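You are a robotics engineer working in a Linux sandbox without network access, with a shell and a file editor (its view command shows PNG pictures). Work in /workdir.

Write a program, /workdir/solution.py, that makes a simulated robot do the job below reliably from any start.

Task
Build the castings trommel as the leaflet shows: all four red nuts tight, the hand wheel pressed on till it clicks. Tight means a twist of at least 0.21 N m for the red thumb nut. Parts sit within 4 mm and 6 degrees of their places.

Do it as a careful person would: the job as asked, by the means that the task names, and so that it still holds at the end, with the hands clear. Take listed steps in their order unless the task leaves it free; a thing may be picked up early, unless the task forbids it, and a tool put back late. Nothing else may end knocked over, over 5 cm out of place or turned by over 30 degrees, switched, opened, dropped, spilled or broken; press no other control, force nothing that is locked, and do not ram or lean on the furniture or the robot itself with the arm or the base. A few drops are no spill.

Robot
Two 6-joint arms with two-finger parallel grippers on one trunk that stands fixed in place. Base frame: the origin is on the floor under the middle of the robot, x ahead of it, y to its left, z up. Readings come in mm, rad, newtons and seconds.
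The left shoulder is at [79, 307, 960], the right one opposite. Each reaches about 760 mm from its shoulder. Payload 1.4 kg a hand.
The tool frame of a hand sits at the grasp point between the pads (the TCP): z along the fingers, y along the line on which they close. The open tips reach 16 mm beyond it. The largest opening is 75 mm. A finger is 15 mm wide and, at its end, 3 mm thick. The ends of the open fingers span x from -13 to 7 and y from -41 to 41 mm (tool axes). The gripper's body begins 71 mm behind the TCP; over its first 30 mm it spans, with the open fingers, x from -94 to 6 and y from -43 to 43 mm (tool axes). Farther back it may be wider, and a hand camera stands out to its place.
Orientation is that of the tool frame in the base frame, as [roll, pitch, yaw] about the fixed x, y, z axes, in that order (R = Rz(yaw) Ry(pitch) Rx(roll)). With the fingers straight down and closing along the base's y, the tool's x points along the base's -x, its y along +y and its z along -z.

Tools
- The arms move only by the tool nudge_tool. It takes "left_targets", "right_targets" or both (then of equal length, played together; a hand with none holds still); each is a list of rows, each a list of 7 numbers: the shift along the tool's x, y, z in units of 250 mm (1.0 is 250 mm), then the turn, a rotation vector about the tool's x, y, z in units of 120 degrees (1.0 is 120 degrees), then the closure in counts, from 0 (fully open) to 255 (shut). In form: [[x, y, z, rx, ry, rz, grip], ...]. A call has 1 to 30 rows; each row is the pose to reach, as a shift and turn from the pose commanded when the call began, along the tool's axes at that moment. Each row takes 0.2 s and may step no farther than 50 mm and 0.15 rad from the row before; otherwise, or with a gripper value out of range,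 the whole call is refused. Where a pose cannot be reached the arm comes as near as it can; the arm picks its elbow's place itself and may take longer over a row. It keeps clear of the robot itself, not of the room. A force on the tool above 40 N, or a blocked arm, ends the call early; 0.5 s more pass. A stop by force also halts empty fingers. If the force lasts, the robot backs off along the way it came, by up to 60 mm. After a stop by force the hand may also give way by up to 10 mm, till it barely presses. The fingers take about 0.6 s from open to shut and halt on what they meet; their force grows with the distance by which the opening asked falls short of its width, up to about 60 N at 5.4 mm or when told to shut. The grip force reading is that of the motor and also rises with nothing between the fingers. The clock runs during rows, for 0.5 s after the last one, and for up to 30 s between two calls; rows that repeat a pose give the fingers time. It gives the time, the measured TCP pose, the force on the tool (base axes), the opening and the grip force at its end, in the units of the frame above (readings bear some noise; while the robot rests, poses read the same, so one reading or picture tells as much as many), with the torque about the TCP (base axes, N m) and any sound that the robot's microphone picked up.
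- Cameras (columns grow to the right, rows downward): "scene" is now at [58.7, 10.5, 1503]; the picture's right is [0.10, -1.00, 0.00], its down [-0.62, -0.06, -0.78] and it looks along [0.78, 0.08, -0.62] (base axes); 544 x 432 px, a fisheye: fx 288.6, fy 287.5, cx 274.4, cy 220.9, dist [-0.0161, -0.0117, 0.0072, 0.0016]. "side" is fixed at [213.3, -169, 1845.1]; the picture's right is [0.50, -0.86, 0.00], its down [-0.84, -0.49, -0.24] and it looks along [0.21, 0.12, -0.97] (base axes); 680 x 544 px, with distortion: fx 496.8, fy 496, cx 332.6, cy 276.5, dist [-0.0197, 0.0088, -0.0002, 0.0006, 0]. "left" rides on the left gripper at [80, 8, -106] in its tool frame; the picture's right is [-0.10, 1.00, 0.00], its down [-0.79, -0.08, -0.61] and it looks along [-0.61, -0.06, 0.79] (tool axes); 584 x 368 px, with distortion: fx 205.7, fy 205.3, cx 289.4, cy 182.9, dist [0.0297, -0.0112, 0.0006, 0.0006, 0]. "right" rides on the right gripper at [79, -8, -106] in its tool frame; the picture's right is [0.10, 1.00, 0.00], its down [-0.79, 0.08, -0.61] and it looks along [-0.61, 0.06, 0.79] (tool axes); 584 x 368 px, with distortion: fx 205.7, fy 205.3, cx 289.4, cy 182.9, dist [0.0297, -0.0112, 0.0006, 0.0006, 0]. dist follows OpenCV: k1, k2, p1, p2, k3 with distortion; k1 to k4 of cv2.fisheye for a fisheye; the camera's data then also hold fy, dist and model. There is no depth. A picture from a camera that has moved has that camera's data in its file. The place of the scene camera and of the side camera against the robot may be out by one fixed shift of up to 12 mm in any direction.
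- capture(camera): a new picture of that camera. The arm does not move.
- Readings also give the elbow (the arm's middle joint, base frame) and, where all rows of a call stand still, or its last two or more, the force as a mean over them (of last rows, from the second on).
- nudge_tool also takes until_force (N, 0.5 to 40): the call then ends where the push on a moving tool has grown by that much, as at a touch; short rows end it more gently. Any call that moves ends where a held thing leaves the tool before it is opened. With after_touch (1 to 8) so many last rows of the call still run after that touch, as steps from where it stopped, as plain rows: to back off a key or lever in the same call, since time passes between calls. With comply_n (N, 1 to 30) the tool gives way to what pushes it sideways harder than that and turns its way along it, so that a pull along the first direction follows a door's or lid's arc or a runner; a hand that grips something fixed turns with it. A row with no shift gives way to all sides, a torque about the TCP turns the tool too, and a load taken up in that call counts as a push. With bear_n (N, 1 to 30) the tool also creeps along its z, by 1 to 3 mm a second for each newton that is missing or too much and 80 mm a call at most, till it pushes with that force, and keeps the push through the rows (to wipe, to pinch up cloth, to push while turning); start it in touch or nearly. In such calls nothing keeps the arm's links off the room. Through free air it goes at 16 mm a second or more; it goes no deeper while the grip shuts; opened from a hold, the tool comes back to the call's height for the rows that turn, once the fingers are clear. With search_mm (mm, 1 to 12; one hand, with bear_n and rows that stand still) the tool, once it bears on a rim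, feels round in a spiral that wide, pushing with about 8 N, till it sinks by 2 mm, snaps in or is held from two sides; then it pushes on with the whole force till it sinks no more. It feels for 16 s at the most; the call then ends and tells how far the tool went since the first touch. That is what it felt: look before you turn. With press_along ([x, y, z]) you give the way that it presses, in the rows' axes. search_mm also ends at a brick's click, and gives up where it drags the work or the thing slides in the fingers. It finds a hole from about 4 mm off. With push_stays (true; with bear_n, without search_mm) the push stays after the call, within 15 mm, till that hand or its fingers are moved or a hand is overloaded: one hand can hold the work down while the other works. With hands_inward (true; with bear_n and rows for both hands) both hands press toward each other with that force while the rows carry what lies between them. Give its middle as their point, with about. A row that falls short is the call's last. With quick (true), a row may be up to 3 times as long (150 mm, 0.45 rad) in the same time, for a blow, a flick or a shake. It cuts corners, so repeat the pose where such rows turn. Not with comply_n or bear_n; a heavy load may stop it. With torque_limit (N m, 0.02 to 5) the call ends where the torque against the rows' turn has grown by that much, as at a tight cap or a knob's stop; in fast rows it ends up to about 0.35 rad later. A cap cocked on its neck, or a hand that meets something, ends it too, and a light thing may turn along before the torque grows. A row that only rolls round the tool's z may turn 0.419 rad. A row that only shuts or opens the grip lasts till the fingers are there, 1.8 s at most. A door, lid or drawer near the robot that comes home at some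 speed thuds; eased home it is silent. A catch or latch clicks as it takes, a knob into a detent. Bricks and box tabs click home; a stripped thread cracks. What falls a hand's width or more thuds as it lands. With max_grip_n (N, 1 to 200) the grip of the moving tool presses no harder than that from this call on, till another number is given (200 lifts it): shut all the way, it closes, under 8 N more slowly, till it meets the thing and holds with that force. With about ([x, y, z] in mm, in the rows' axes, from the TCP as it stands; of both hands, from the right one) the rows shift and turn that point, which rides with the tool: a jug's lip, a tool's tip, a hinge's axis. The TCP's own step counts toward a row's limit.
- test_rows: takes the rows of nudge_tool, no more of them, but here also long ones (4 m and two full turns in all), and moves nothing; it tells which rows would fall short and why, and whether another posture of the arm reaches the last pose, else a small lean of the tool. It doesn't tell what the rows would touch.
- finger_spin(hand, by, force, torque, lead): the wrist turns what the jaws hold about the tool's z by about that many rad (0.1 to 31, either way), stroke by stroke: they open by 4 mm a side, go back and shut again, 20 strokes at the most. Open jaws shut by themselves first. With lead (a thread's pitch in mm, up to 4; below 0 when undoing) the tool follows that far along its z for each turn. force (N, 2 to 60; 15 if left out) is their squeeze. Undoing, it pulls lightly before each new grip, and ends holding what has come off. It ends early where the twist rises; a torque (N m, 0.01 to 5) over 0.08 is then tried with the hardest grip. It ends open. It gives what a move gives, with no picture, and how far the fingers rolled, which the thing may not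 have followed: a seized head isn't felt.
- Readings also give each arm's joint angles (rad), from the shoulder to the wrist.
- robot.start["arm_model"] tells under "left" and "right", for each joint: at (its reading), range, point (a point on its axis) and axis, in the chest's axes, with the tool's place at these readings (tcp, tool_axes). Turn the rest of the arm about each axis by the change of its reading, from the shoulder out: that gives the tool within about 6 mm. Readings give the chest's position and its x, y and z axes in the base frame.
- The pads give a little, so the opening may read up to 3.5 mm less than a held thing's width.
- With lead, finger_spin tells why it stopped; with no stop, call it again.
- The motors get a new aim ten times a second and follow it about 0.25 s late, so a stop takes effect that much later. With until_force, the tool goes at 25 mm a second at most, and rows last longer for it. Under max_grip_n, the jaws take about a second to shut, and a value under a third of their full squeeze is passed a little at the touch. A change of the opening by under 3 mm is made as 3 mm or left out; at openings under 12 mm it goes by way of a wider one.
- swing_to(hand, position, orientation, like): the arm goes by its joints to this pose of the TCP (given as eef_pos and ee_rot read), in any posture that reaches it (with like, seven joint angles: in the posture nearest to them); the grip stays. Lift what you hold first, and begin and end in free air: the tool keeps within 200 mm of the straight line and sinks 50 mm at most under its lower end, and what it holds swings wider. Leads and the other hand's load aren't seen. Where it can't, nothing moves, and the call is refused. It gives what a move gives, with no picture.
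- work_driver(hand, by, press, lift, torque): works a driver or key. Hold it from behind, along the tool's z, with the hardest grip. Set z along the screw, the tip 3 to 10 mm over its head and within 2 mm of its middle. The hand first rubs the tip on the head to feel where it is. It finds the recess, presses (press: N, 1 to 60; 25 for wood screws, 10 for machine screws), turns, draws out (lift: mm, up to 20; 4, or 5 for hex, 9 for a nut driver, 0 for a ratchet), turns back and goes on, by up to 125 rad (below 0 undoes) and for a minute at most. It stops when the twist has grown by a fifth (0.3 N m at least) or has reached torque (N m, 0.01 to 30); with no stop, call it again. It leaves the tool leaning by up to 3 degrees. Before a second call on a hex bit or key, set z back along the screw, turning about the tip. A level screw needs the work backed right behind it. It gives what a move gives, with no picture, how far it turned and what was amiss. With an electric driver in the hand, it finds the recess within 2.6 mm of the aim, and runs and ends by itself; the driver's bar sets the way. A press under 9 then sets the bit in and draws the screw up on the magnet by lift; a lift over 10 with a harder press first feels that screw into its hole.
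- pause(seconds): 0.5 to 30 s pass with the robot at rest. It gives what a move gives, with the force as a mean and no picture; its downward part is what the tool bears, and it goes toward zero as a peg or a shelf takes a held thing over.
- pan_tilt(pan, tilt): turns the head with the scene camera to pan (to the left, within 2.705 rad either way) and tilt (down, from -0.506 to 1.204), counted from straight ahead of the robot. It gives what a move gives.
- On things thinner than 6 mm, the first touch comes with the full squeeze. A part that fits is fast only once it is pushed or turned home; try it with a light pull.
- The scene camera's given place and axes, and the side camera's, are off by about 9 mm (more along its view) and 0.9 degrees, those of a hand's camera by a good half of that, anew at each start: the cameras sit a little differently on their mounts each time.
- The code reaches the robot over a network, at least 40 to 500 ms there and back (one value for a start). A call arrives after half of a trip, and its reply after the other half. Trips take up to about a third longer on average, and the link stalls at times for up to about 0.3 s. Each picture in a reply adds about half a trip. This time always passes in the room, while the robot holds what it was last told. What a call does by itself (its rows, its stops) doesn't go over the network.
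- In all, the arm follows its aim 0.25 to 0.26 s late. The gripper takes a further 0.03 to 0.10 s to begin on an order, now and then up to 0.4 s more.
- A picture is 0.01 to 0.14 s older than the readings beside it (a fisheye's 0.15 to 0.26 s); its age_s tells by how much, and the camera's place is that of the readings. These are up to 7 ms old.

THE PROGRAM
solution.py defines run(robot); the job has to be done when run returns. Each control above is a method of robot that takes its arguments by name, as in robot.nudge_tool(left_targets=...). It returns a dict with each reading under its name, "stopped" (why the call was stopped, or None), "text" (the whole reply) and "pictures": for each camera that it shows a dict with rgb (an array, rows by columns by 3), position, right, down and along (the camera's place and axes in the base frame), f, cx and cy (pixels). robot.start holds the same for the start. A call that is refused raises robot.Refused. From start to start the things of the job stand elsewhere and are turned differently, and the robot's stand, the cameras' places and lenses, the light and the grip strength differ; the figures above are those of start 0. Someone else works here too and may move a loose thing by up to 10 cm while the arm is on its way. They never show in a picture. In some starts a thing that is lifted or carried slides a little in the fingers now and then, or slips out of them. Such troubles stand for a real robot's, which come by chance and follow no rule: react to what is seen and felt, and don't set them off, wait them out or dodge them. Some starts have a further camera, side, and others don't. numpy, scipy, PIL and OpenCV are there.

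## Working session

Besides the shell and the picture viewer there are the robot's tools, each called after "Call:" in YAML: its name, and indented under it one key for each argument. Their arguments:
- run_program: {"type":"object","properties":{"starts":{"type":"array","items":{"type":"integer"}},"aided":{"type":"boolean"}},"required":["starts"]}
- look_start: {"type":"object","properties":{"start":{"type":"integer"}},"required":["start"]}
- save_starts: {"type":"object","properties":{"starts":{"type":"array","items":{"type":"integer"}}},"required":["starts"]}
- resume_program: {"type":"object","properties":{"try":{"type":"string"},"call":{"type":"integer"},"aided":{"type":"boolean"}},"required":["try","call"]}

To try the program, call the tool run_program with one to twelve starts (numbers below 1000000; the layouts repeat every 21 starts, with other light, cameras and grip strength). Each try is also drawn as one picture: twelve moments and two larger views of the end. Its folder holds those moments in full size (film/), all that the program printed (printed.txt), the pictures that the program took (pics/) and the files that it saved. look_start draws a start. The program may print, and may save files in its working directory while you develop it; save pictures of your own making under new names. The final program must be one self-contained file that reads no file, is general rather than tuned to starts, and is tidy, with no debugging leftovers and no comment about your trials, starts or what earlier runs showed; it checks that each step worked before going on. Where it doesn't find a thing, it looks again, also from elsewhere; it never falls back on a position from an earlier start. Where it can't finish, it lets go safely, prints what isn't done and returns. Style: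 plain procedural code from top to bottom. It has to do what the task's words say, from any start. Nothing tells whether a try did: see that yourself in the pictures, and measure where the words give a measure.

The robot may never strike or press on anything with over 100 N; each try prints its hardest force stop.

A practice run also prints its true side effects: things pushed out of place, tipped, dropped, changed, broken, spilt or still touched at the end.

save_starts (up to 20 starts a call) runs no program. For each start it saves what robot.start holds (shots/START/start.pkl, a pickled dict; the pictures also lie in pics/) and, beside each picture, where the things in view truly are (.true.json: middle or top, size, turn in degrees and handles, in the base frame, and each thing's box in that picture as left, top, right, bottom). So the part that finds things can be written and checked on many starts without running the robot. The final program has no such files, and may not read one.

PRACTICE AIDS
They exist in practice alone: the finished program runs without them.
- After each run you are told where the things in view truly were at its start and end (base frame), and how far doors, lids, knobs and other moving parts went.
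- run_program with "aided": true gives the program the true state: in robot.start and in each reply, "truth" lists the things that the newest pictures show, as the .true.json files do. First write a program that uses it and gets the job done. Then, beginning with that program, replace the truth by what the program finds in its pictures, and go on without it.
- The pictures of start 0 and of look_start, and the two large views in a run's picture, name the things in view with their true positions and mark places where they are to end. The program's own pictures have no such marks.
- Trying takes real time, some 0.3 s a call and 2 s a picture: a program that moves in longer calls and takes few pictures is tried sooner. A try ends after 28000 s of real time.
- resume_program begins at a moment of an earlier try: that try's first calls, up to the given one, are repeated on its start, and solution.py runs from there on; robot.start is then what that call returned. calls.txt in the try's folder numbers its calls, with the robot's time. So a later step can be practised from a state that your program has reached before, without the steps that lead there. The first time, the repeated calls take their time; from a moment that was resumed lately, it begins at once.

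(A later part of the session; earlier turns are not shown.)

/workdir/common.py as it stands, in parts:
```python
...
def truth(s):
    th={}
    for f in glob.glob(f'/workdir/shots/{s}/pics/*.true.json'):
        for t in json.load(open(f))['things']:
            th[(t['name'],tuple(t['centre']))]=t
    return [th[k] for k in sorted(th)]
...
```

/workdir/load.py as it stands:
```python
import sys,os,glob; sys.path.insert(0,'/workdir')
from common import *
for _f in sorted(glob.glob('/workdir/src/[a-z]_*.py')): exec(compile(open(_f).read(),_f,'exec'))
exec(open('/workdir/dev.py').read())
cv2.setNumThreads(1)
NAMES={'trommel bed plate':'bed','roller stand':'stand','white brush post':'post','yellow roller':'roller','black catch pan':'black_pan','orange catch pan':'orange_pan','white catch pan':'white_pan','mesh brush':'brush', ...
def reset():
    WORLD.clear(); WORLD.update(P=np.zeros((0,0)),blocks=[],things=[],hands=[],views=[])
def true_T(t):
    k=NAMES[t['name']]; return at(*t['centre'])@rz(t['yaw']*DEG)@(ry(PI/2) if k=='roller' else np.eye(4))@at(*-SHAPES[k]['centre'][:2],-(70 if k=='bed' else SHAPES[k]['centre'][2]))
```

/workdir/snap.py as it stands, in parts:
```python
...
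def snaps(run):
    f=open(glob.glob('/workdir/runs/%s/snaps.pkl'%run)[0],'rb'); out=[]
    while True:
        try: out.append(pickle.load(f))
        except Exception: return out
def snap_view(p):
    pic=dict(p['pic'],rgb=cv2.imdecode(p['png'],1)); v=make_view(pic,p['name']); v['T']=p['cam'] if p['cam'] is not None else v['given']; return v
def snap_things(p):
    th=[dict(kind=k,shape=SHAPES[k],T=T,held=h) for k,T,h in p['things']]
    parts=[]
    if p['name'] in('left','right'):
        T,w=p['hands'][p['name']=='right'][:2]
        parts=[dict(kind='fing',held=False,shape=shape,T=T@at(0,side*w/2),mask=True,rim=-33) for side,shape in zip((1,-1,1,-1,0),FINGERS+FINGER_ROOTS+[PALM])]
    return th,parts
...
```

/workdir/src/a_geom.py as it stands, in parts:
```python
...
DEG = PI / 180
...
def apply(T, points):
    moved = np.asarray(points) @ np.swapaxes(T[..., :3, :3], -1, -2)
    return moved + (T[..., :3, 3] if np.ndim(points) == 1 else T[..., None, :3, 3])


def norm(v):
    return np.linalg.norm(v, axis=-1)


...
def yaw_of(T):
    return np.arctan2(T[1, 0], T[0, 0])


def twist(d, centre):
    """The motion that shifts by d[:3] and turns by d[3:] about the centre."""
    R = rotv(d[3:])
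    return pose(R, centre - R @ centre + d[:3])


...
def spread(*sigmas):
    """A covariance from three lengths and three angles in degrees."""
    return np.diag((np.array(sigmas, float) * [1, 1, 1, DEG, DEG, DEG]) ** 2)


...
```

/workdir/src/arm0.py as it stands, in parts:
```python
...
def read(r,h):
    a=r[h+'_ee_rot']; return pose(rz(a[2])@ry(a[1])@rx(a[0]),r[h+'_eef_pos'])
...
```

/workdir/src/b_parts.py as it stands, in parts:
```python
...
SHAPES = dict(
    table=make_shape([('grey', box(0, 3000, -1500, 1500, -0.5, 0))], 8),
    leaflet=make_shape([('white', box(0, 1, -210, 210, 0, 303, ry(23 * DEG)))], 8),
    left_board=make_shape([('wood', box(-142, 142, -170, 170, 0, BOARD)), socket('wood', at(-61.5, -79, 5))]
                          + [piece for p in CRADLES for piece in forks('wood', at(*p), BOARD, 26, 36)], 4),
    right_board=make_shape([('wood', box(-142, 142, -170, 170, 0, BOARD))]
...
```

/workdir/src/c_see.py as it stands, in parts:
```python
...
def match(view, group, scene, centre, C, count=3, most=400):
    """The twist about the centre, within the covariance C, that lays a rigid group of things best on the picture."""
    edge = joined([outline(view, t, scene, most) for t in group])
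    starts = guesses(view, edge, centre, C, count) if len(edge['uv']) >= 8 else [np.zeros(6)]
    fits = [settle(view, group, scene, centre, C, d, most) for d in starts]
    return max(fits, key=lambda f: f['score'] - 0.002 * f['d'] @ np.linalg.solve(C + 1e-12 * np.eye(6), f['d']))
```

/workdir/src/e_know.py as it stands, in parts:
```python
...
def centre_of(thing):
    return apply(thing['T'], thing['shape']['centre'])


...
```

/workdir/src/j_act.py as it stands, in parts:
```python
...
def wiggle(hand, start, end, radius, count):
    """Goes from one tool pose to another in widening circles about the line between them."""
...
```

View /workdir/tmp/v.png

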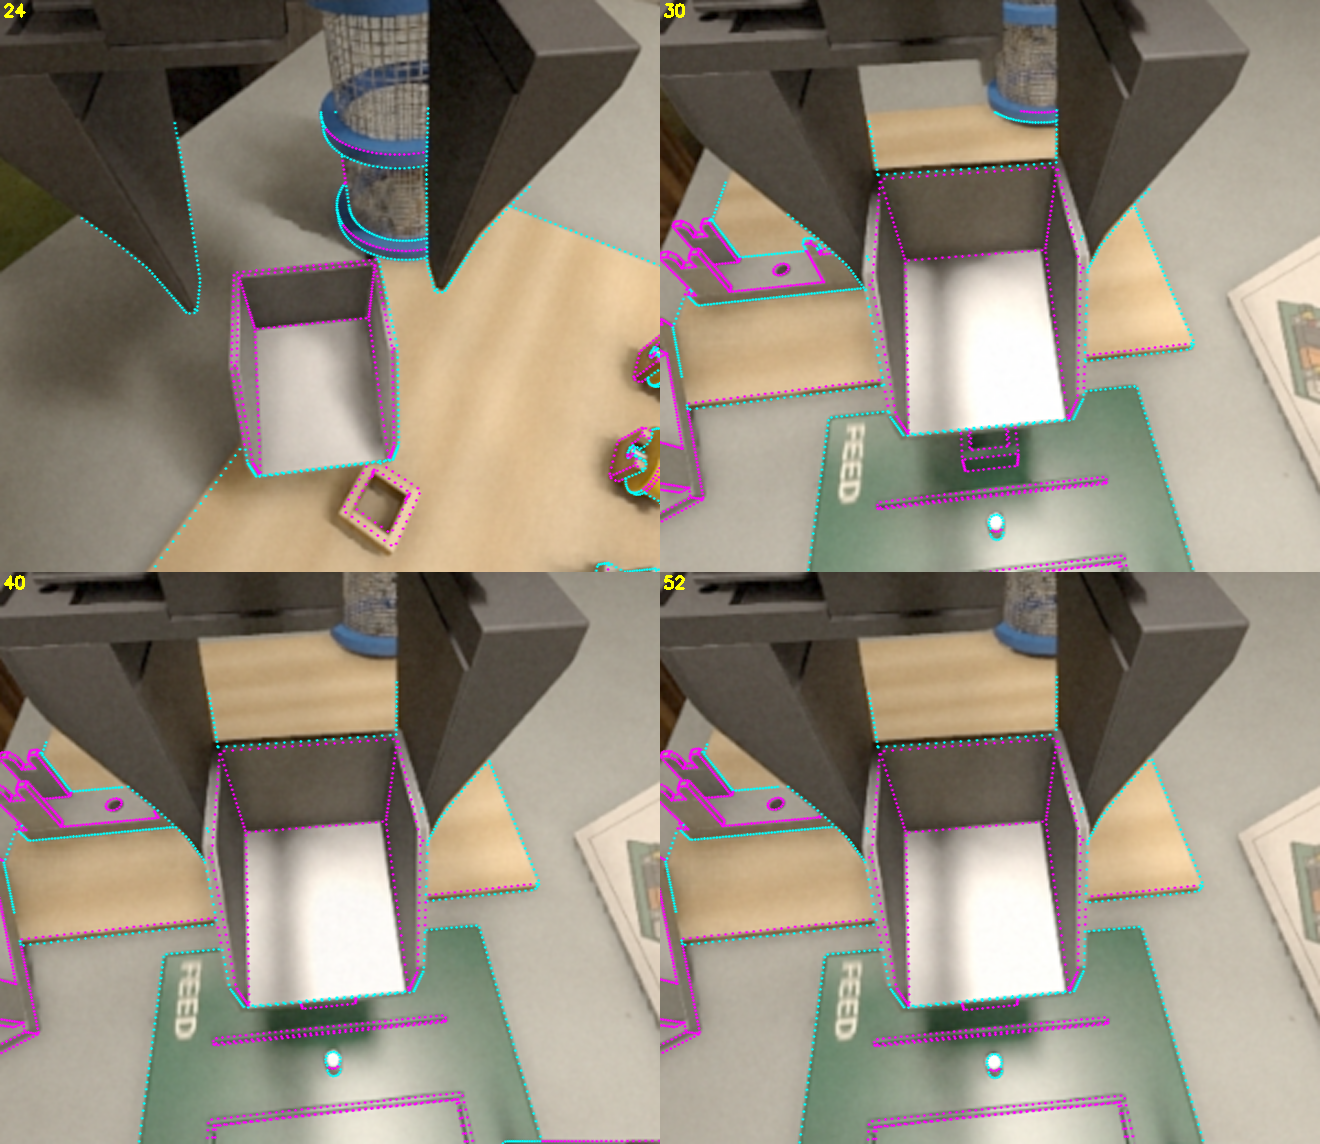

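```bash
cd /workdir && cat > tmp/cmp.py <<'EOF'
import sys; sys.argv0=sys.argv
src=open('/workdir/snap.py').read().split("if __name__")[0]; exec(src)
run,kind=sys.argv[1:3]
for p in snaps(run):
    if 'png' in p and p['truth']:
        tr={}
        for t in p['truth']: tr.setdefault(NAMES.get(t['name']),[]).append(t)
        if 'bed' in tr: bed=tr['bed'][0]
        me=[T for k,T,h in p['things'] if k==kind and h]
        if me and kind in tr:
            B=[T for k,T,h in p['things'] if k=='bed'][0]; M=inv(B)@me[0]
            TB=true_T(bed); t=min(tr[kind],key=lambda t:norm(np.array(t['centre'])-me[0][:3,3]))
            W=TB@M; pts=apply(W,SHAPES[kind]['corners']); c=(pts.min(0)+pts.max(0))/2
            print(p['n'],'true',t['centre'],t['yaw'],t.get('tilt'),t.get('size'),'mine',apply(W,SHAPES[kind]['centre']),c,'yaw %.1f'%(yaw_of(W)/DEG),'tilt',M[:2,2]/DEG,'bed',bed['centre'],bed['yaw'])
EOF
export OMP_NUM_THREADS=1 OPENBLAS_NUM_THREADS=1; python3 tmp/cmp.py 009_start96 hopper;  python3 tmp/cmp.py 009_start12 stand; python3 tmp/cmp.py 009_start33 post;python3 tmp/cmp.py 009_start75 stand; python3 snap.py 009_start75 24 28 34 36 --s 1.2 --full
```

```text
30 true [441.0, 199.0, 863.0] -91.0 1 [60.0, 56.0, 130.0] mine [441.87 200.89 863.45] [441.82 199.35 864.22] yaw -91.6 tilt [ 3.6  -0.05] bed [439.0, 70.0, 810.0] -91.0
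32 true [441.0, 194.0, 848.0] -90.0 3 [60.0, 56.0, 130.0] mine [441.57 195.97 847.55] [441.65 195.59 847.75] yaw -91.1 tilt [0.91 0.14] bed [439.0, 70.0, 810.0] -91.0
36 true [440.0, 192.0, 847.0] -90.0 4 [60.0, 56.0, 130.0] mine [440.44 193.75 846.51] [440.46 194.05 846.49] yaw -91.0 tilt [-0.45  0.02] bed [439.0, 70.0, 810.0] -91.0
40 true [441.0, 191.0, 848.0] -90.0 4 [60.0, 56.0, 130.0] mine [442.08 193.46 847.52] [442.05 193.37 847.59] yaw -91.3 tilt [ 0.26 -0.07] bed [439.0, 70.0, 810.0] -91.0
44 true [441.0, 194.0, 847.0] -90.0 4 [60.0, 56.0, 130.0] mine [441.92 196.7  846.58] [441.88 196.75 846.59] yaw -90.8 tilt [-0.05 -0.09] bed [439.0, 70.0, 810.0] -91.0
48 true [440.0, 192.0, 847.0] -90.0 4 [60.0, 56.0, 130.0] mine [440.87 194.42 847.04] [440.86 194.51 847.04] yaw -91.2 tilt [-0.12 -0.04] bed [439.0, 70.0, 810.0] -91.0
52 true [441.0, 193.0, 847.0] -90.0 4 [60.0, 56.0, 130.0] mine [441.56 194.66 846.66] [441.57 194.78 846.66] yaw -90.9 tilt [-0.17  0.01] bed [439.0, 70.0, 810.0] -91.0
30 true [444.0, 155.0, 829.0] -91.0 0 [30.0, 116.0, 53.0] mine [441.97 155.56 831.69] [442.2  155.52 831.69] yaw -90.8 tilt [-0.16 -0.63] bed [439.0, 70.0, 810.0] -91.0
32 true [440.0, 155.0, 812.0] -91.0 1 [30.0, 116.0, 53.0] mine [439.14 155.26 813.96] [439.04 155.3  813.98] yaw -90.9 tilt [0.22 0.28] bed [439.0, 70.0, 810.0] -91.0
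36 true [442.0, 154.0, 811.0] -91.0 0 [30.0, 116.0, 53.0] mine [441.12 154.18 813.05] [441.2  154.24 813.07] yaw -91.3 tilt [ 0.27 -0.23] bed [439.0, 70.0, 810.0] -91.0
40 true [442.0, 155.0, 810.0] -91.0 0 [30.0, 116.0, 53.0] mine [440.66 155.12 811.82] [440.65 155.08 811.85] yaw -90.9 tilt [-0.24  0.01] bed [439.0, 70.0, 810.0] -91.0
44 true [442.0, 155.0, 811.0] -91.0 0 [30.0, 116.0, 53.0] mine [441.03 154.94 812.16] [441.05 154.95 812.18] yaw -91.0 tilt [ 0.03 -0.07] bed [439.0, 70.0, 810.0] -91.0
48 true [442.0, 154.0, 781.0] -91.0 0 [30.0, 116.0, 53.0] mine [441.06 155.51 782.04] [441.15 155.55 782.05] yaw -90.9 tilt [ 0.11 -0.26] bed [439.0, 70.0, 810.0] -91.0
59 true [437.0, -14.0, 829.0] -92.0 1 [30.0, 116.0, 53.0] mine [436.36 -14.1  830.45] [436.29 -14.07 830.47] yaw -92.3 tilt [0.07 0.22] bed [439.0, 70.0, 810.0] -91.0
61 true [439.0, -15.0, 812.0] -91.0 1 [30.0, 116.0, 53.0] mine [437.38 -15.05 813.36] [437.2  -15.   813.36] yaw -91.1 tilt [0.39 0.51] bed [439.0, 70.0, 810.0] -91.0
65 true [439.0, -16.0, 781.0] -91.0 0 [30.0, 116.0, 53.0] mine [438.43 -15.78 781.35] [438.57 -15.83 781.36] yaw -91.2 tilt [-0.18 -0.4 ] bed [439.0, 70.0, 810.0] -91.0
46 true [510.0, 113.0, 939.0] -1.0 1 [18.0, 18.0, 94.0] mine [511.25 117.25 942.52] [511.25 117.25 942.52] yaw -1.0 tilt [0.67 1.75] bed [439.0, 70.0, 810.0] -91.0
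48 true [512.0, 114.0, 927.0] -1.0 2 [18.0, 18.0, 94.0] mine [512.72 115.6  930.49] [512.72 115.6  930.49] yaw -0.6 tilt [0.05 0.76] bed [439.0, 70.0, 810.0] -91.0
52 true [515.0, 112.0, 927.0] -1.0 2 [18.0, 18.0, 94.0] mine [515.38 113.79 930.38] [515.38 113.79 930.38] yaw -1.3 tilt [0.23 0.28] bed [439.0, 70.0, 810.0] -91.0
56 true [517.0, 111.0, 927.0] -1.0 3 [18.0, 18.0, 94.0] mine [518.08 112.53 930.95] [518.08 112.53 930.95] yaw -0.8 tilt [-0.19 -0.25] bed [439.0, 70.0, 810.0] -91.0
60 true [516.0, 113.0, 801.0] -1.0 1 [18.0, 18.0, 94.0] mine [517.19 113.61 801.93] [517.19 113.61 801.93] yaw -1.1 tilt [0.06 0.38] bed [439.0, 70.0, 810.0] -91.0
72 true [512.0, 25.0, 949.0] 0.0 0 [18.0, 18.0, 94.0] mine [512.29  25.23 952.63] [512.29  25.23 952.63] yaw -1.0 tilt [-0.36 -0.34] bed [439.0, 70.0, 810.0] -91.0
74 true [514.0, 23.0, 929.0] 0.0 0 [18.0, 18.0, 94.0] mine [513.22  23.18 930.5 ] [513.22  23.18 930.5 ] yaw -1.3 tilt [-0.6   0.38] bed [439.0, 70.0, 810.0] -91.0
78 true [515.0, 24.0, 801.0] 0.0 1 [18.0, 18.0, 94.0] mine [514.73  23.22 802.66] [514.73  23.22 802.66] yaw -0.8 tilt [0.02 0.22] bed [439.0, 70.0, 810.0] -91.0
34 true [394.0, -19.0, 815.0] -92.0 37 [30.0, 116.0, 53.0] mine [409.82 -14.57 874.77] [411.69 -14.49 874.57] yaw -87.9 tilt [ 1.36 -5.21] bed [439.0, 70.0, 810.0] -91.0
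36 true [383.0, -14.0, 801.0] -97.0 18 [30.0, 116.0, 53.0] mine [386.09 -13.37 836.22] [383.86 -13.39 835.98] yaw -97.3 tilt [-0.16  6.26] bed [439.0, 70.0, 810.0] -91.0
40 true [379.0, -19.0, 793.0] -93.0 8 [30.0, 116.0, 53.0] mine [375.14 -17.43 812.41] [372.73 -17.32 811.8 ] yaw -92.7 tilt [ 1.17 14.5 ] bed [439.0, 70.0, 810.0] -91.0
44 true [388.0, -12.0, 791.0] -93.0 10 [30.0, 116.0, 53.0] mine [395.   -13.98 817.03] [392.54 -13.96 816.66] yaw -90.6 tilt [1.12 9.07] bed [446.0, 70.0, 810.0] -89.0
48 true [392.0, -12.0, 797.0] -93.0 17 [30.0, 116.0, 53.0] mine [405.83 -11.67 828.56] [403.36 -11.62 828.23] yaw -91.3 tilt [1.31 8.07] bed [446.0, 70.0, 810.0] -89.0
52 true [390.0, -13.0, 792.0] -93.0 12 [30.0, 116.0, 53.0] mine [397.44 -13.65 819.64] [394.98 -13.63 819.22] yaw -90.8 tilt [ 1.95 10.12] bed [446.0, 70.0, 810.0] -89.0
56 true [391.0, -12.0, 794.0] -93.0 14 [30.0, 116.0, 53.0] mine [402.22 -11.37 822.37] [399.76 -11.33 821.99] yaw -91.3 tilt [1.91 9.32] bed [446.0, 70.0, 810.0] -89.0
```

View /workdir/tmp/v.png

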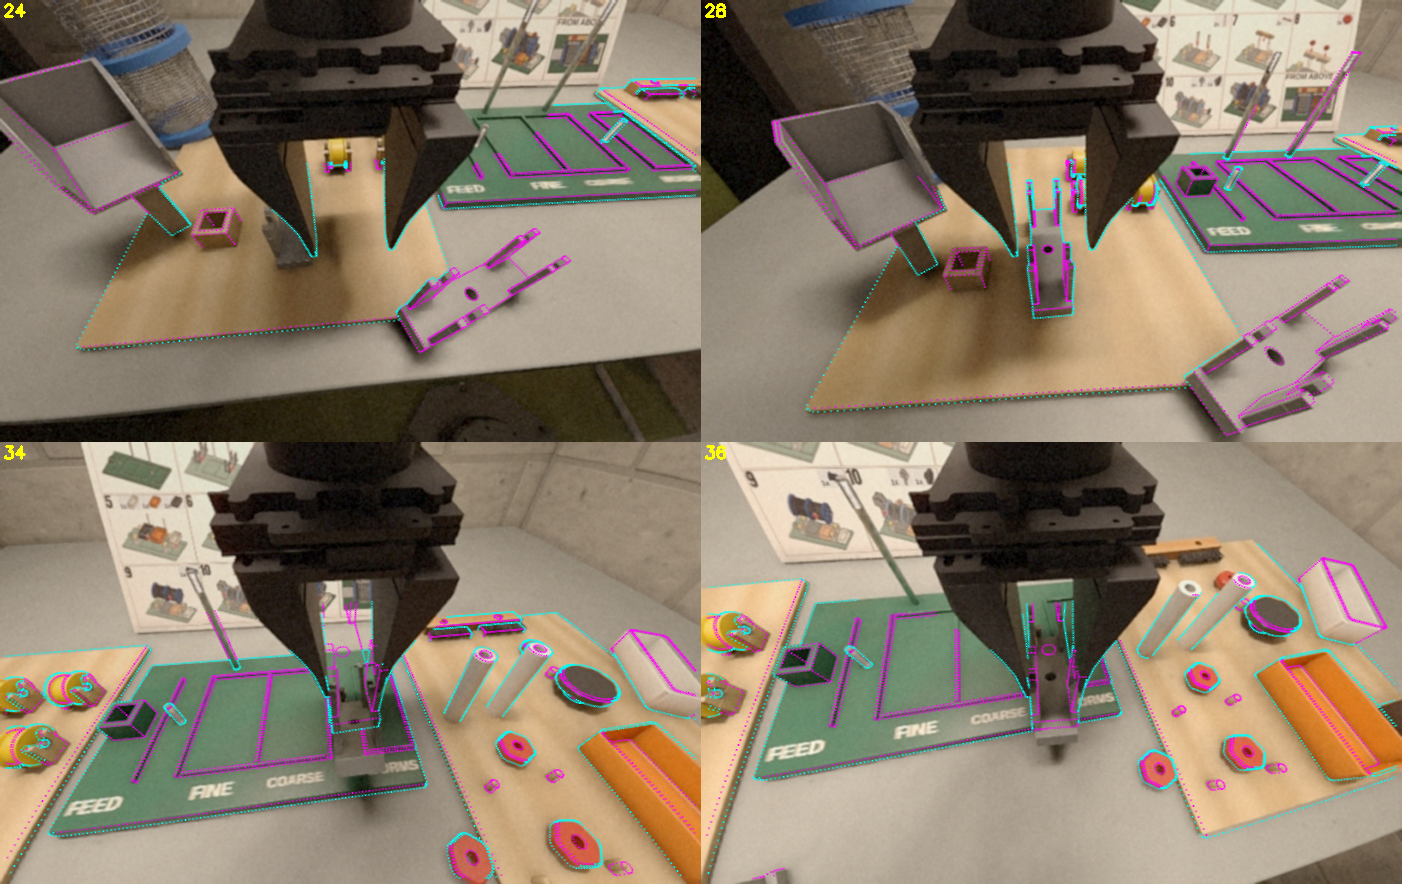

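```bash
cd /workdir
ls *.py tmp/*.py; python3 - <<'EOF'
from common import *
seen=set()
for t in truth(12):
    if t['name'] not in seen: seen.add(t['name']); print({k:v for k,v in t.items() if k!='box'})
EOF
grep -h "meet" runs/009_start33/log.txt | head -1; cat > tmp/q.py <<'EOF'
exec(open('/workdir/snap.py').read().split("if __name__")[0])
S=snaps('009_start33')
for p in S:
    if p['n'] in (25,26,34) and 'q' in p: print(p['n'],p['q'][1],p['r']['right_eef_pos'],p['r']['right_ee_rot'])
print([p for p in S if p['n']==26][0]['r']['text'])
EOF
python3 tmp/q.py
```

```text
common.py
dev.py
kin.py
load.py
pm.py
snap.py
solution.py
tmp/armfit.py
tmp/ba.py
tmp/cmp.py
tmp/dry.py
tmp/ff.py
tmp/fs.py
tmp/mk.py
tmp/sv.py
tmp/t.py
tmp/t1.py
tmp/t2.py
tmp/t3.py
tmp/t4.py
tmp/t5.py
tmp/t6.py
tmp/t7.py
{'name': 'black catch pan', 'centre': [254.0, -389.0, 765.0], 'size': [60.0, 110.0, 32.0], 'yaw': -21.0, 'tilt': 0, 'foot_top_z': [749.0, 781.0]}
{'name': 'feed hopper', 'centre': [343.0, 488.0, 814.0], 'size': [60.0, 56.0, 130.0], 'yaw': -141.0, 'tilt': 0, 'foot_top_z': [749.0, 879.0]}
{'name': 'mesh brush', 'centre': [554.0, -229.0, 757.0], 'size': [156.0, 40.0, 16.0], 'yaw': -89.0, 'tilt': 0, 'foot_top_z': [749.0, 765.0]}
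{'name': 'mesh drum', 'centre': [532.0, 546.0, 849.0], 'size': [112.0, 112.0, 204.0], 'yaw': -84.0, 'tilt': 9, 'foot_top_z': [739.0, 959.0]}
{'name': 'orange catch pan', 'centre': [305.0, -270.0, 765.0], 'size': [60.0, 110.0, 32.0], 'yaw': -89.0, 'tilt': 0, 'foot_top_z': [749.0, 781.0]}
{'name': 'red thumb nut', 'centre': [490.0, -282.0, 757.0], 'size': [30.0, 30.0, 16.0], 'yaw': -42.0, 'tilt': 0, 'foot_top_z': [749.0, 765.0]}
{'name': 'roller stand', 'centre': [250.0, 236.0, 775.0], 'size': [30.0, 116.0, 53.0], 'yaw': -158.0, 'tilt': 8, 'foot_top_z': [740.0, 810.0]}
{'name': 'trommel bed plate', 'centre': [439.0, 70.0, 810.0], 'size': [304.0, 184.0, 140.0], 'yaw': -91.0, 'tilt': 0, 'foot_top_z': [740.0, 880.0]}
{'name': 'white brush post', 'centre': [409.0, -133.0, 796.0], 'size': [18.0, 18.0, 94.0], 'yaw': -89.0, 'tilt': 0, 'foot_top_z': [749.0, 843.0]}
{'name': 'white catch pan', 'centre': [430.0, -392.0, 765.0], 'size': [41.0, 110.0, 32.0], 'yaw': -116.0, 'tilt': 0, 'foot_top_z': [749.0, 781.0]}
{'name': 'yellow roller', 'centre': [421.0, 270.0, 769.0], 'size': [32.0, 36.0, 36.0], 'yaw': -90.0, 'tilt': 15, 'foot_top_z': [747.0, 791.0]}
  26    63 !! nudge_tool stopped=None text=right hand out of reach, approached as far as the arm can: row 3 (row 3: the arm would meet the robot's body; short by 10.0 mm and 0.017 rad) | right joints allow a turn about the tool's z of: [0.0, -2.269]
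26 [ 0.16 -0.17  2.72  0.3   0.6   0.56] [260.1, -343.4, 824.5] [-2.771, 0.56, 2.757]
34 [-0.12 -0.07  2.71  0.16  0.3   0.26] [262.5, -362.1, 799.2] [-2.941, 0.396, 2.756]
t: 63.4
left_eef_pos: [322.3, 394.7, 1147.3]
left_ee_rot: [-3.14, 0.728, -2.793]
left_force: [0.5, 0.7, 0.2]
left_ft_torque: [-0.03, 0.02, 0.01]
left_width: 75.0
left_grasp_force: 0.1
left_joint angles: [-0.347, -0.291, 0.0, 1.497, 1.208, 1.571, 0.002]
left_elbow: [8.1, 280.9, 1213.1]
right_eef_pos: [260.1, -343.4, 824.5]
right_ee_rot: [-2.771, 0.56, 2.757]
right_force: [-0.5, 0.2, -0.5]
right_ft_torque: [0.02, 0.02, 0.03]
right_width: 75.0
right_grasp_force: 0.0
right_joint angles: [0.161, -0.166, 0.0, 2.719, 0.298, 2.173, 0.562]
right_elbow: [37.1, -304.1, 1220.1]
right hand out of reach, approached as far as the arm can: row 3 (row 3: the arm would meet the robot's body; short by 10.0 mm and 0.017 rad)
right joints allow a turn about the tool's z of: [0.0, -2.269]
chest position: [0.1, -0.0, 960.2]
chest axes: [[1.0, 0.0, 0.0], [0.0, 1.0, 0.0], [0.0, 0.0, 1.0]]
head pan, tilt: [0.099, 1.052]
```

```bash
cd /workdir && cat > tmp/planes.py <<'EOF'
# fit plane offsets of a shape over many snaps: python3 tmp/planes.py kind maxdist runglob
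import sys
exec(open('/workdir/snap.py').read().split("if __name__")[0])
kind,maxd=sys.argv[1],float(sys.argv[2]); runs=[os.path.basename(d) for g in sys.argv[3:] for d in glob.glob('/workdir/runs/'+g)]
S=SHAPES[kind]; PL=S['planes']; first=list(S['first'])+[len(PL)]; names={}; rows=[]
for k,(a,b) in enumerate(zip(first,first[1:])):
    for i in range(a,b):
        n,d=PL[i,:3],PL[i,3]
        if b-a>12 and i<b-2 and 'pan' not in kind: r={'solid%d r'%k:1,**({'solid%d c%s'%(k,'xyz'[j]):n[j] for j in range(3) if abs(n[j])>1e-6} if kind in('bed','brush','right_board') else {})}
        else:
            sym=dict(bed=[],hopper=[1],brush=[0],left_board=[],right_board=[],roller=[2]).get(kind,[0,1]); n=n.copy(); n[sym]=abs(n[sym])
            r={'%s %s %.1f'%('H' if k%2 else 'S',np.round(n,2)+0.,d):1}
        rows.append(r)
        for key in r: names.setdefault(key,len(names))
A=np.zeros((len(PL),len(names)))
for i,r in enumerate(rows):
    for key,v in r.items(): A[i,names[key]]=v
def which(N): return (np.abs(S['points']@PL[:,:3].T-PL[:,3])+10*(1-N@PL[:,:3].T)).argmin(1)
p1,p2=which(S['n1']),which(S['n2'])
Mi=np.linalg.pinv(np.stack([S['n1'],S['n2']],1),rcond=0.25)
D=Mi[:,:,:1]*A[p1][:,None]+Mi[:,:,1:]*A[p2][:,None]
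N=np.zeros((len(names),)*2); g=np.zeros(len(names)); cnt=0; res=[]
for run in runs:
    last=[]
    for p in snaps(run):
        if 'png' not in p or p['name']=='scene': continue
        v=snap_view(p); th,parts=snap_things(p)
        for t in th:
            if t['kind']!=kind or norm(centre_of(t)-v['T'][:3,3])>maxd: continue
            e=apply(inv(t['T']),v['T'][:3,3])
            if any(norm(e-l)<15 for l in last): continue
            f=match(v,[t],th+parts,centre_of(t),spread(3,3,3,3,3,3) if S['radius']<150 else spread(3,3,3,1,1,1),count=2,most=900)
            if f['score']<0.42 or f['count']<40: continue
            last.append(e); E=f['edge']; J=E['J']; w=E['used']*2
            T=twist(f['d'],f['centre'])@t['T']; G=np.einsum('ni,nij->nj',J[:,:3]@T[:3,:3],D[E['index']])
            JJ=inv(J.T@(J*w[:,None])+inv(spread(5,5,5,5,5,5))); JG=J.T@(G*w[:,None])
            N+=G.T@(G*w[:,None])-JG.T@JJ@JG; g+=G.T@(w*E['miss'])-JG.T@JJ@(J.T@(w*E['miss'])); cnt+=1; res.append(np.sqrt(w@E['miss']**2/w.sum()))
C=inv(N+np.eye(len(N))/0.8**2); x=C@g; print(kind,cnt,'views rms px %.2f'%np.mean(res))
print(' | '.join('%s: %+.2f(%.2f)'%(k,x[i],C[i,i]**.5) for k,i in names.items() if C[i,i]**.5<0.5))
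EOF
export OMP_NUM_THREADS=1 OPENBLAS_NUM_THREADS=1; (python3 tmp/planes.py bed 330 '009*'; python3 tmp/planes.py hopper 330 '009*';  python3 tmp/planes.py stand 260 '009*') > tmp/o1 & (for k in post roller nut brush drum wheel; do python3 tmp/planes.py $k 300 '009*'; done) > tmp/o2; wait; cat tmp/o1 tmp/o2
```

```text
bed 32 views rms px 0.41
S [ 0. -1.  0.] 92.0: -0.31(0.25) | S [1. 0. 0.] 152.0: +0.07(0.27) | S [0. 1. 0.] 92.0: -0.32(0.22) | S [-1.  0.  0.] 152.0: +0.08(0.28) | S [ 0.  0. -1.] -4.0: +0.58(0.35) | S [0. 0. 1.] 13.8: -0.28(0.28) | S [ 0. -1.  0.] 14.2: +0.26(0.22) | S [1. 0. 0.] -114.6: +0.42(0.25) | S [0. 1. 0.] 14.2: +0.32(0.21) | S [-1.  0.  0.] 143.0: +0.46(0.28) | S [ 0.  0. -1.] -13.8: -0.49(0.28) | S [0. 0. 1.] 37.8: +0.15(0.29) | H [ 0. -1.  0.] 10.2: -0.17(0.23) | H [1. 0. 0.] -118.6: -0.00(0.27) | H [0. 1. 0.] 10.2: -0.15(0.23) | H [-1.  0.  0.] 139.0: -0.33(0.28) | H [0. 0. 1.] 37.8: +0.11(0.30) | S [ 0. -1.  0.] 59.6: +0.01(0.22) | S [1. 0. 0.] -101.2: -0.13(0.22) | S [0. 1. 0.] 59.6: -0.31(0.20) | S [-1.  0.  0.] 103.6: +0.13(0.24) | S [0. 0. 1.] 18.6: +0.14(0.28) | S [1. 0. 0.] -66.6: -0.19(0.20) | S [-1.  0.  0.] 69.0: +0.15(0.21) | S [1. 0. 0.] 1.2: +0.13(0.17) | S [-1.  0.  0.] 1.2: -0.04(0.17) | S [1. 0. 0.] 69.0: +0.01(0.19) | S [-1.  0.  0.] -66.6: -0.15(0.19) | S [1. 0. 0.] 103.6: +0.18(0.26) | S [-1.  0.  0.] -101.2: -0.07(0.24) | S [1. 0. 0.] 151.2: +0.04(0.26) | S [-1.  0.  0.] -148.8: +0.02(0.26) | S [ 0. -1.  0.] -57.2: +0.10(0.20) | S [1. 0. 0.] 66.6: +0.00(0.45) | S [-1.  0.  0.] 66.6: +0.13(0.47) | S [-1.  0.  0.] -103.6: -0.41(0.41) | S [0. 1. 0.] -57.2: -0.05(0.22) | solid24 r: -0.11(0.07) | solid24 cx: +0.07(0.23) | solid24 cy: +0.11(0.22) | S [0. 0. 1.] 42.0: +0.26(0.30) | solid26 r: +0.01(0.11) | solid26 cx: -0.01(0.25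) | solid26 cy: +0.15(0.23) | solid28 r: +0.04(0.06) | solid28 cx: -0.19(0.22) | solid28 cy: +0.03(0.23) | S [0. 0. 1.] 140.0: -0.22(0.32) | solid30 r: +0.04(0.03) | solid30 cx: +0.04(0.18) | solid30 cy: -0.14(0.21)
hopper 2 views rms px 0.46
S [1. 0. 0.] 30.0: -0.02(0.48) | S [0. 1. 0.] 28.0: +0.44(0.27) | H [1. 0. 0.] 30.0: +0.40(0.45) | H [0. 1. 0.] 26.2: -0.10(0.25)
stand 19 views rms px 0.34
S [0. 1. 0.] 58.0: -0.03(0.26) | S [1. 0. 0.] 15.0: -0.02(0.07) | S [ 0.  0. -1.] 0.0: -0.28(0.35) | S [0. 0. 1.] 12.0: -0.16(0.30) | solid1 r: -0.07(0.09) | H [0. 0. 1.] 12.0: -0.20(0.32) | S [0. 1. 0.] -31.0: -0.12(0.14) | S [0. 1. 0.] 53.0: -0.02(0.24) | S [1. 0. 0.] -10.6: +0.05(0.05) | S [ 0.  0. -1.] -12.0: -0.08(0.31) | S [0. 0. 1.] 41.4: +0.01(0.30) | S [ 0.  0. -1.] -41.4: -0.16(0.33) | S [0. 0. 1.] 53.0: +0.05(0.30) | S [0.   0.85 0.53] -13.0: -0.04(0.22) | S [0. 1. 0.] -46.0: -0.15(0.22) | S [0.   0.85 0.53] 58.2: +0.10(0.24) | S [0. 1. 0.] 38.0: -0.08(0.19)
post 27 views rms px 0.23
solid0 r: -0.05(0.04) | S [0. 0. 1.] 94.0: +0.08(0.43) | solid1 r: -0.20(0.06) | H [0. 0. 1.] 94.0: +0.03(0.43)
roller 28 views rms px 0.46
solid0 r: +0.05(0.07) | S [0. 0. 1.] 7.6: -0.54(0.08) | solid2 r: +0.04(0.08) | S [0. 0. 1.] -7.6: -0.23(0.04) | S [0. 0. 1.] 9.1: -0.07(0.05) | solid6 r: +0.07(0.04) | S [0. 0. 1.] 16.0: +0.05(0.08)
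nut 26 views rms px 0.33
solid0 r: -0.28(0.40) | S [ 0.  0. -1.] 0.0: +0.28(0.46) | solid2 r: -0.00(0.06) | S [ 0.  0. -1.] -6.2: -0.29(0.31) | S [0. 0. 1.] 14.6: -0.06(0.30) | solid4 r: +0.06(0.19) | S [ 0.  0. -1.] -14.6: +0.01(0.30) | S [0. 0. 1.] 16.0: +0.10(0.30) | solid5 r: -0.02(0.05) | H [0. 0. 1.] 16.0: +0.11(0.30)
brush 2 views rms px 0.41
S [ 0. -1.  0.] 2.0: -0.24(0.39) | S [0. 1. 0.] 20.0: -0.13(0.43) | S [ 0.  0. -1.] 0.0: -0.36(0.41) | S [0. 0. 1.] 16.0: +0.07(0.37) | solid1 r: -0.01(0.20) | solid1 cy: -0.16(0.43) | H [0. 0. 1.] 16.0: -0.23(0.40) | S [ 0. -1.  0.] 19.3: -0.06(0.45) | S [1. 0. 0.] -10.6: +0.06(0.43) | S [ 0.  0. -1.] -0.3: +0.22(0.40) | S [0. 0. 1.] 11.3: -0.02(0.38)
drum 0 views rms px nan

wheel 4 views rms px 0.43
solid0 r: -0.12(0.36) | S [ 0.  0. -1.] 0.0: +0.08(0.47) | solid2 r: +0.19(0.29) | S [ 0.  0. -1.] -14.4: -0.13(0.37) | S [0. 0. 1.] 23.2: -0.06(0.36) | solid4 r: +0.16(0.32) | S [ 0.  0. -1.] -23.2: +0.04(0.35) | S [0. 0. 1.] 25.2: +0.01(0.35)
numpy/_core/fromnumeric.py:3860: RuntimeWarning: Mean of empty slice.
  return _methods._mean(a, axis=axis, dtype=dtype,
numpy/_core/_methods.py:144: RuntimeWarning: invalid value encountered in scalar divide
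  ret = ret.dtype.type(ret / rcount)
```

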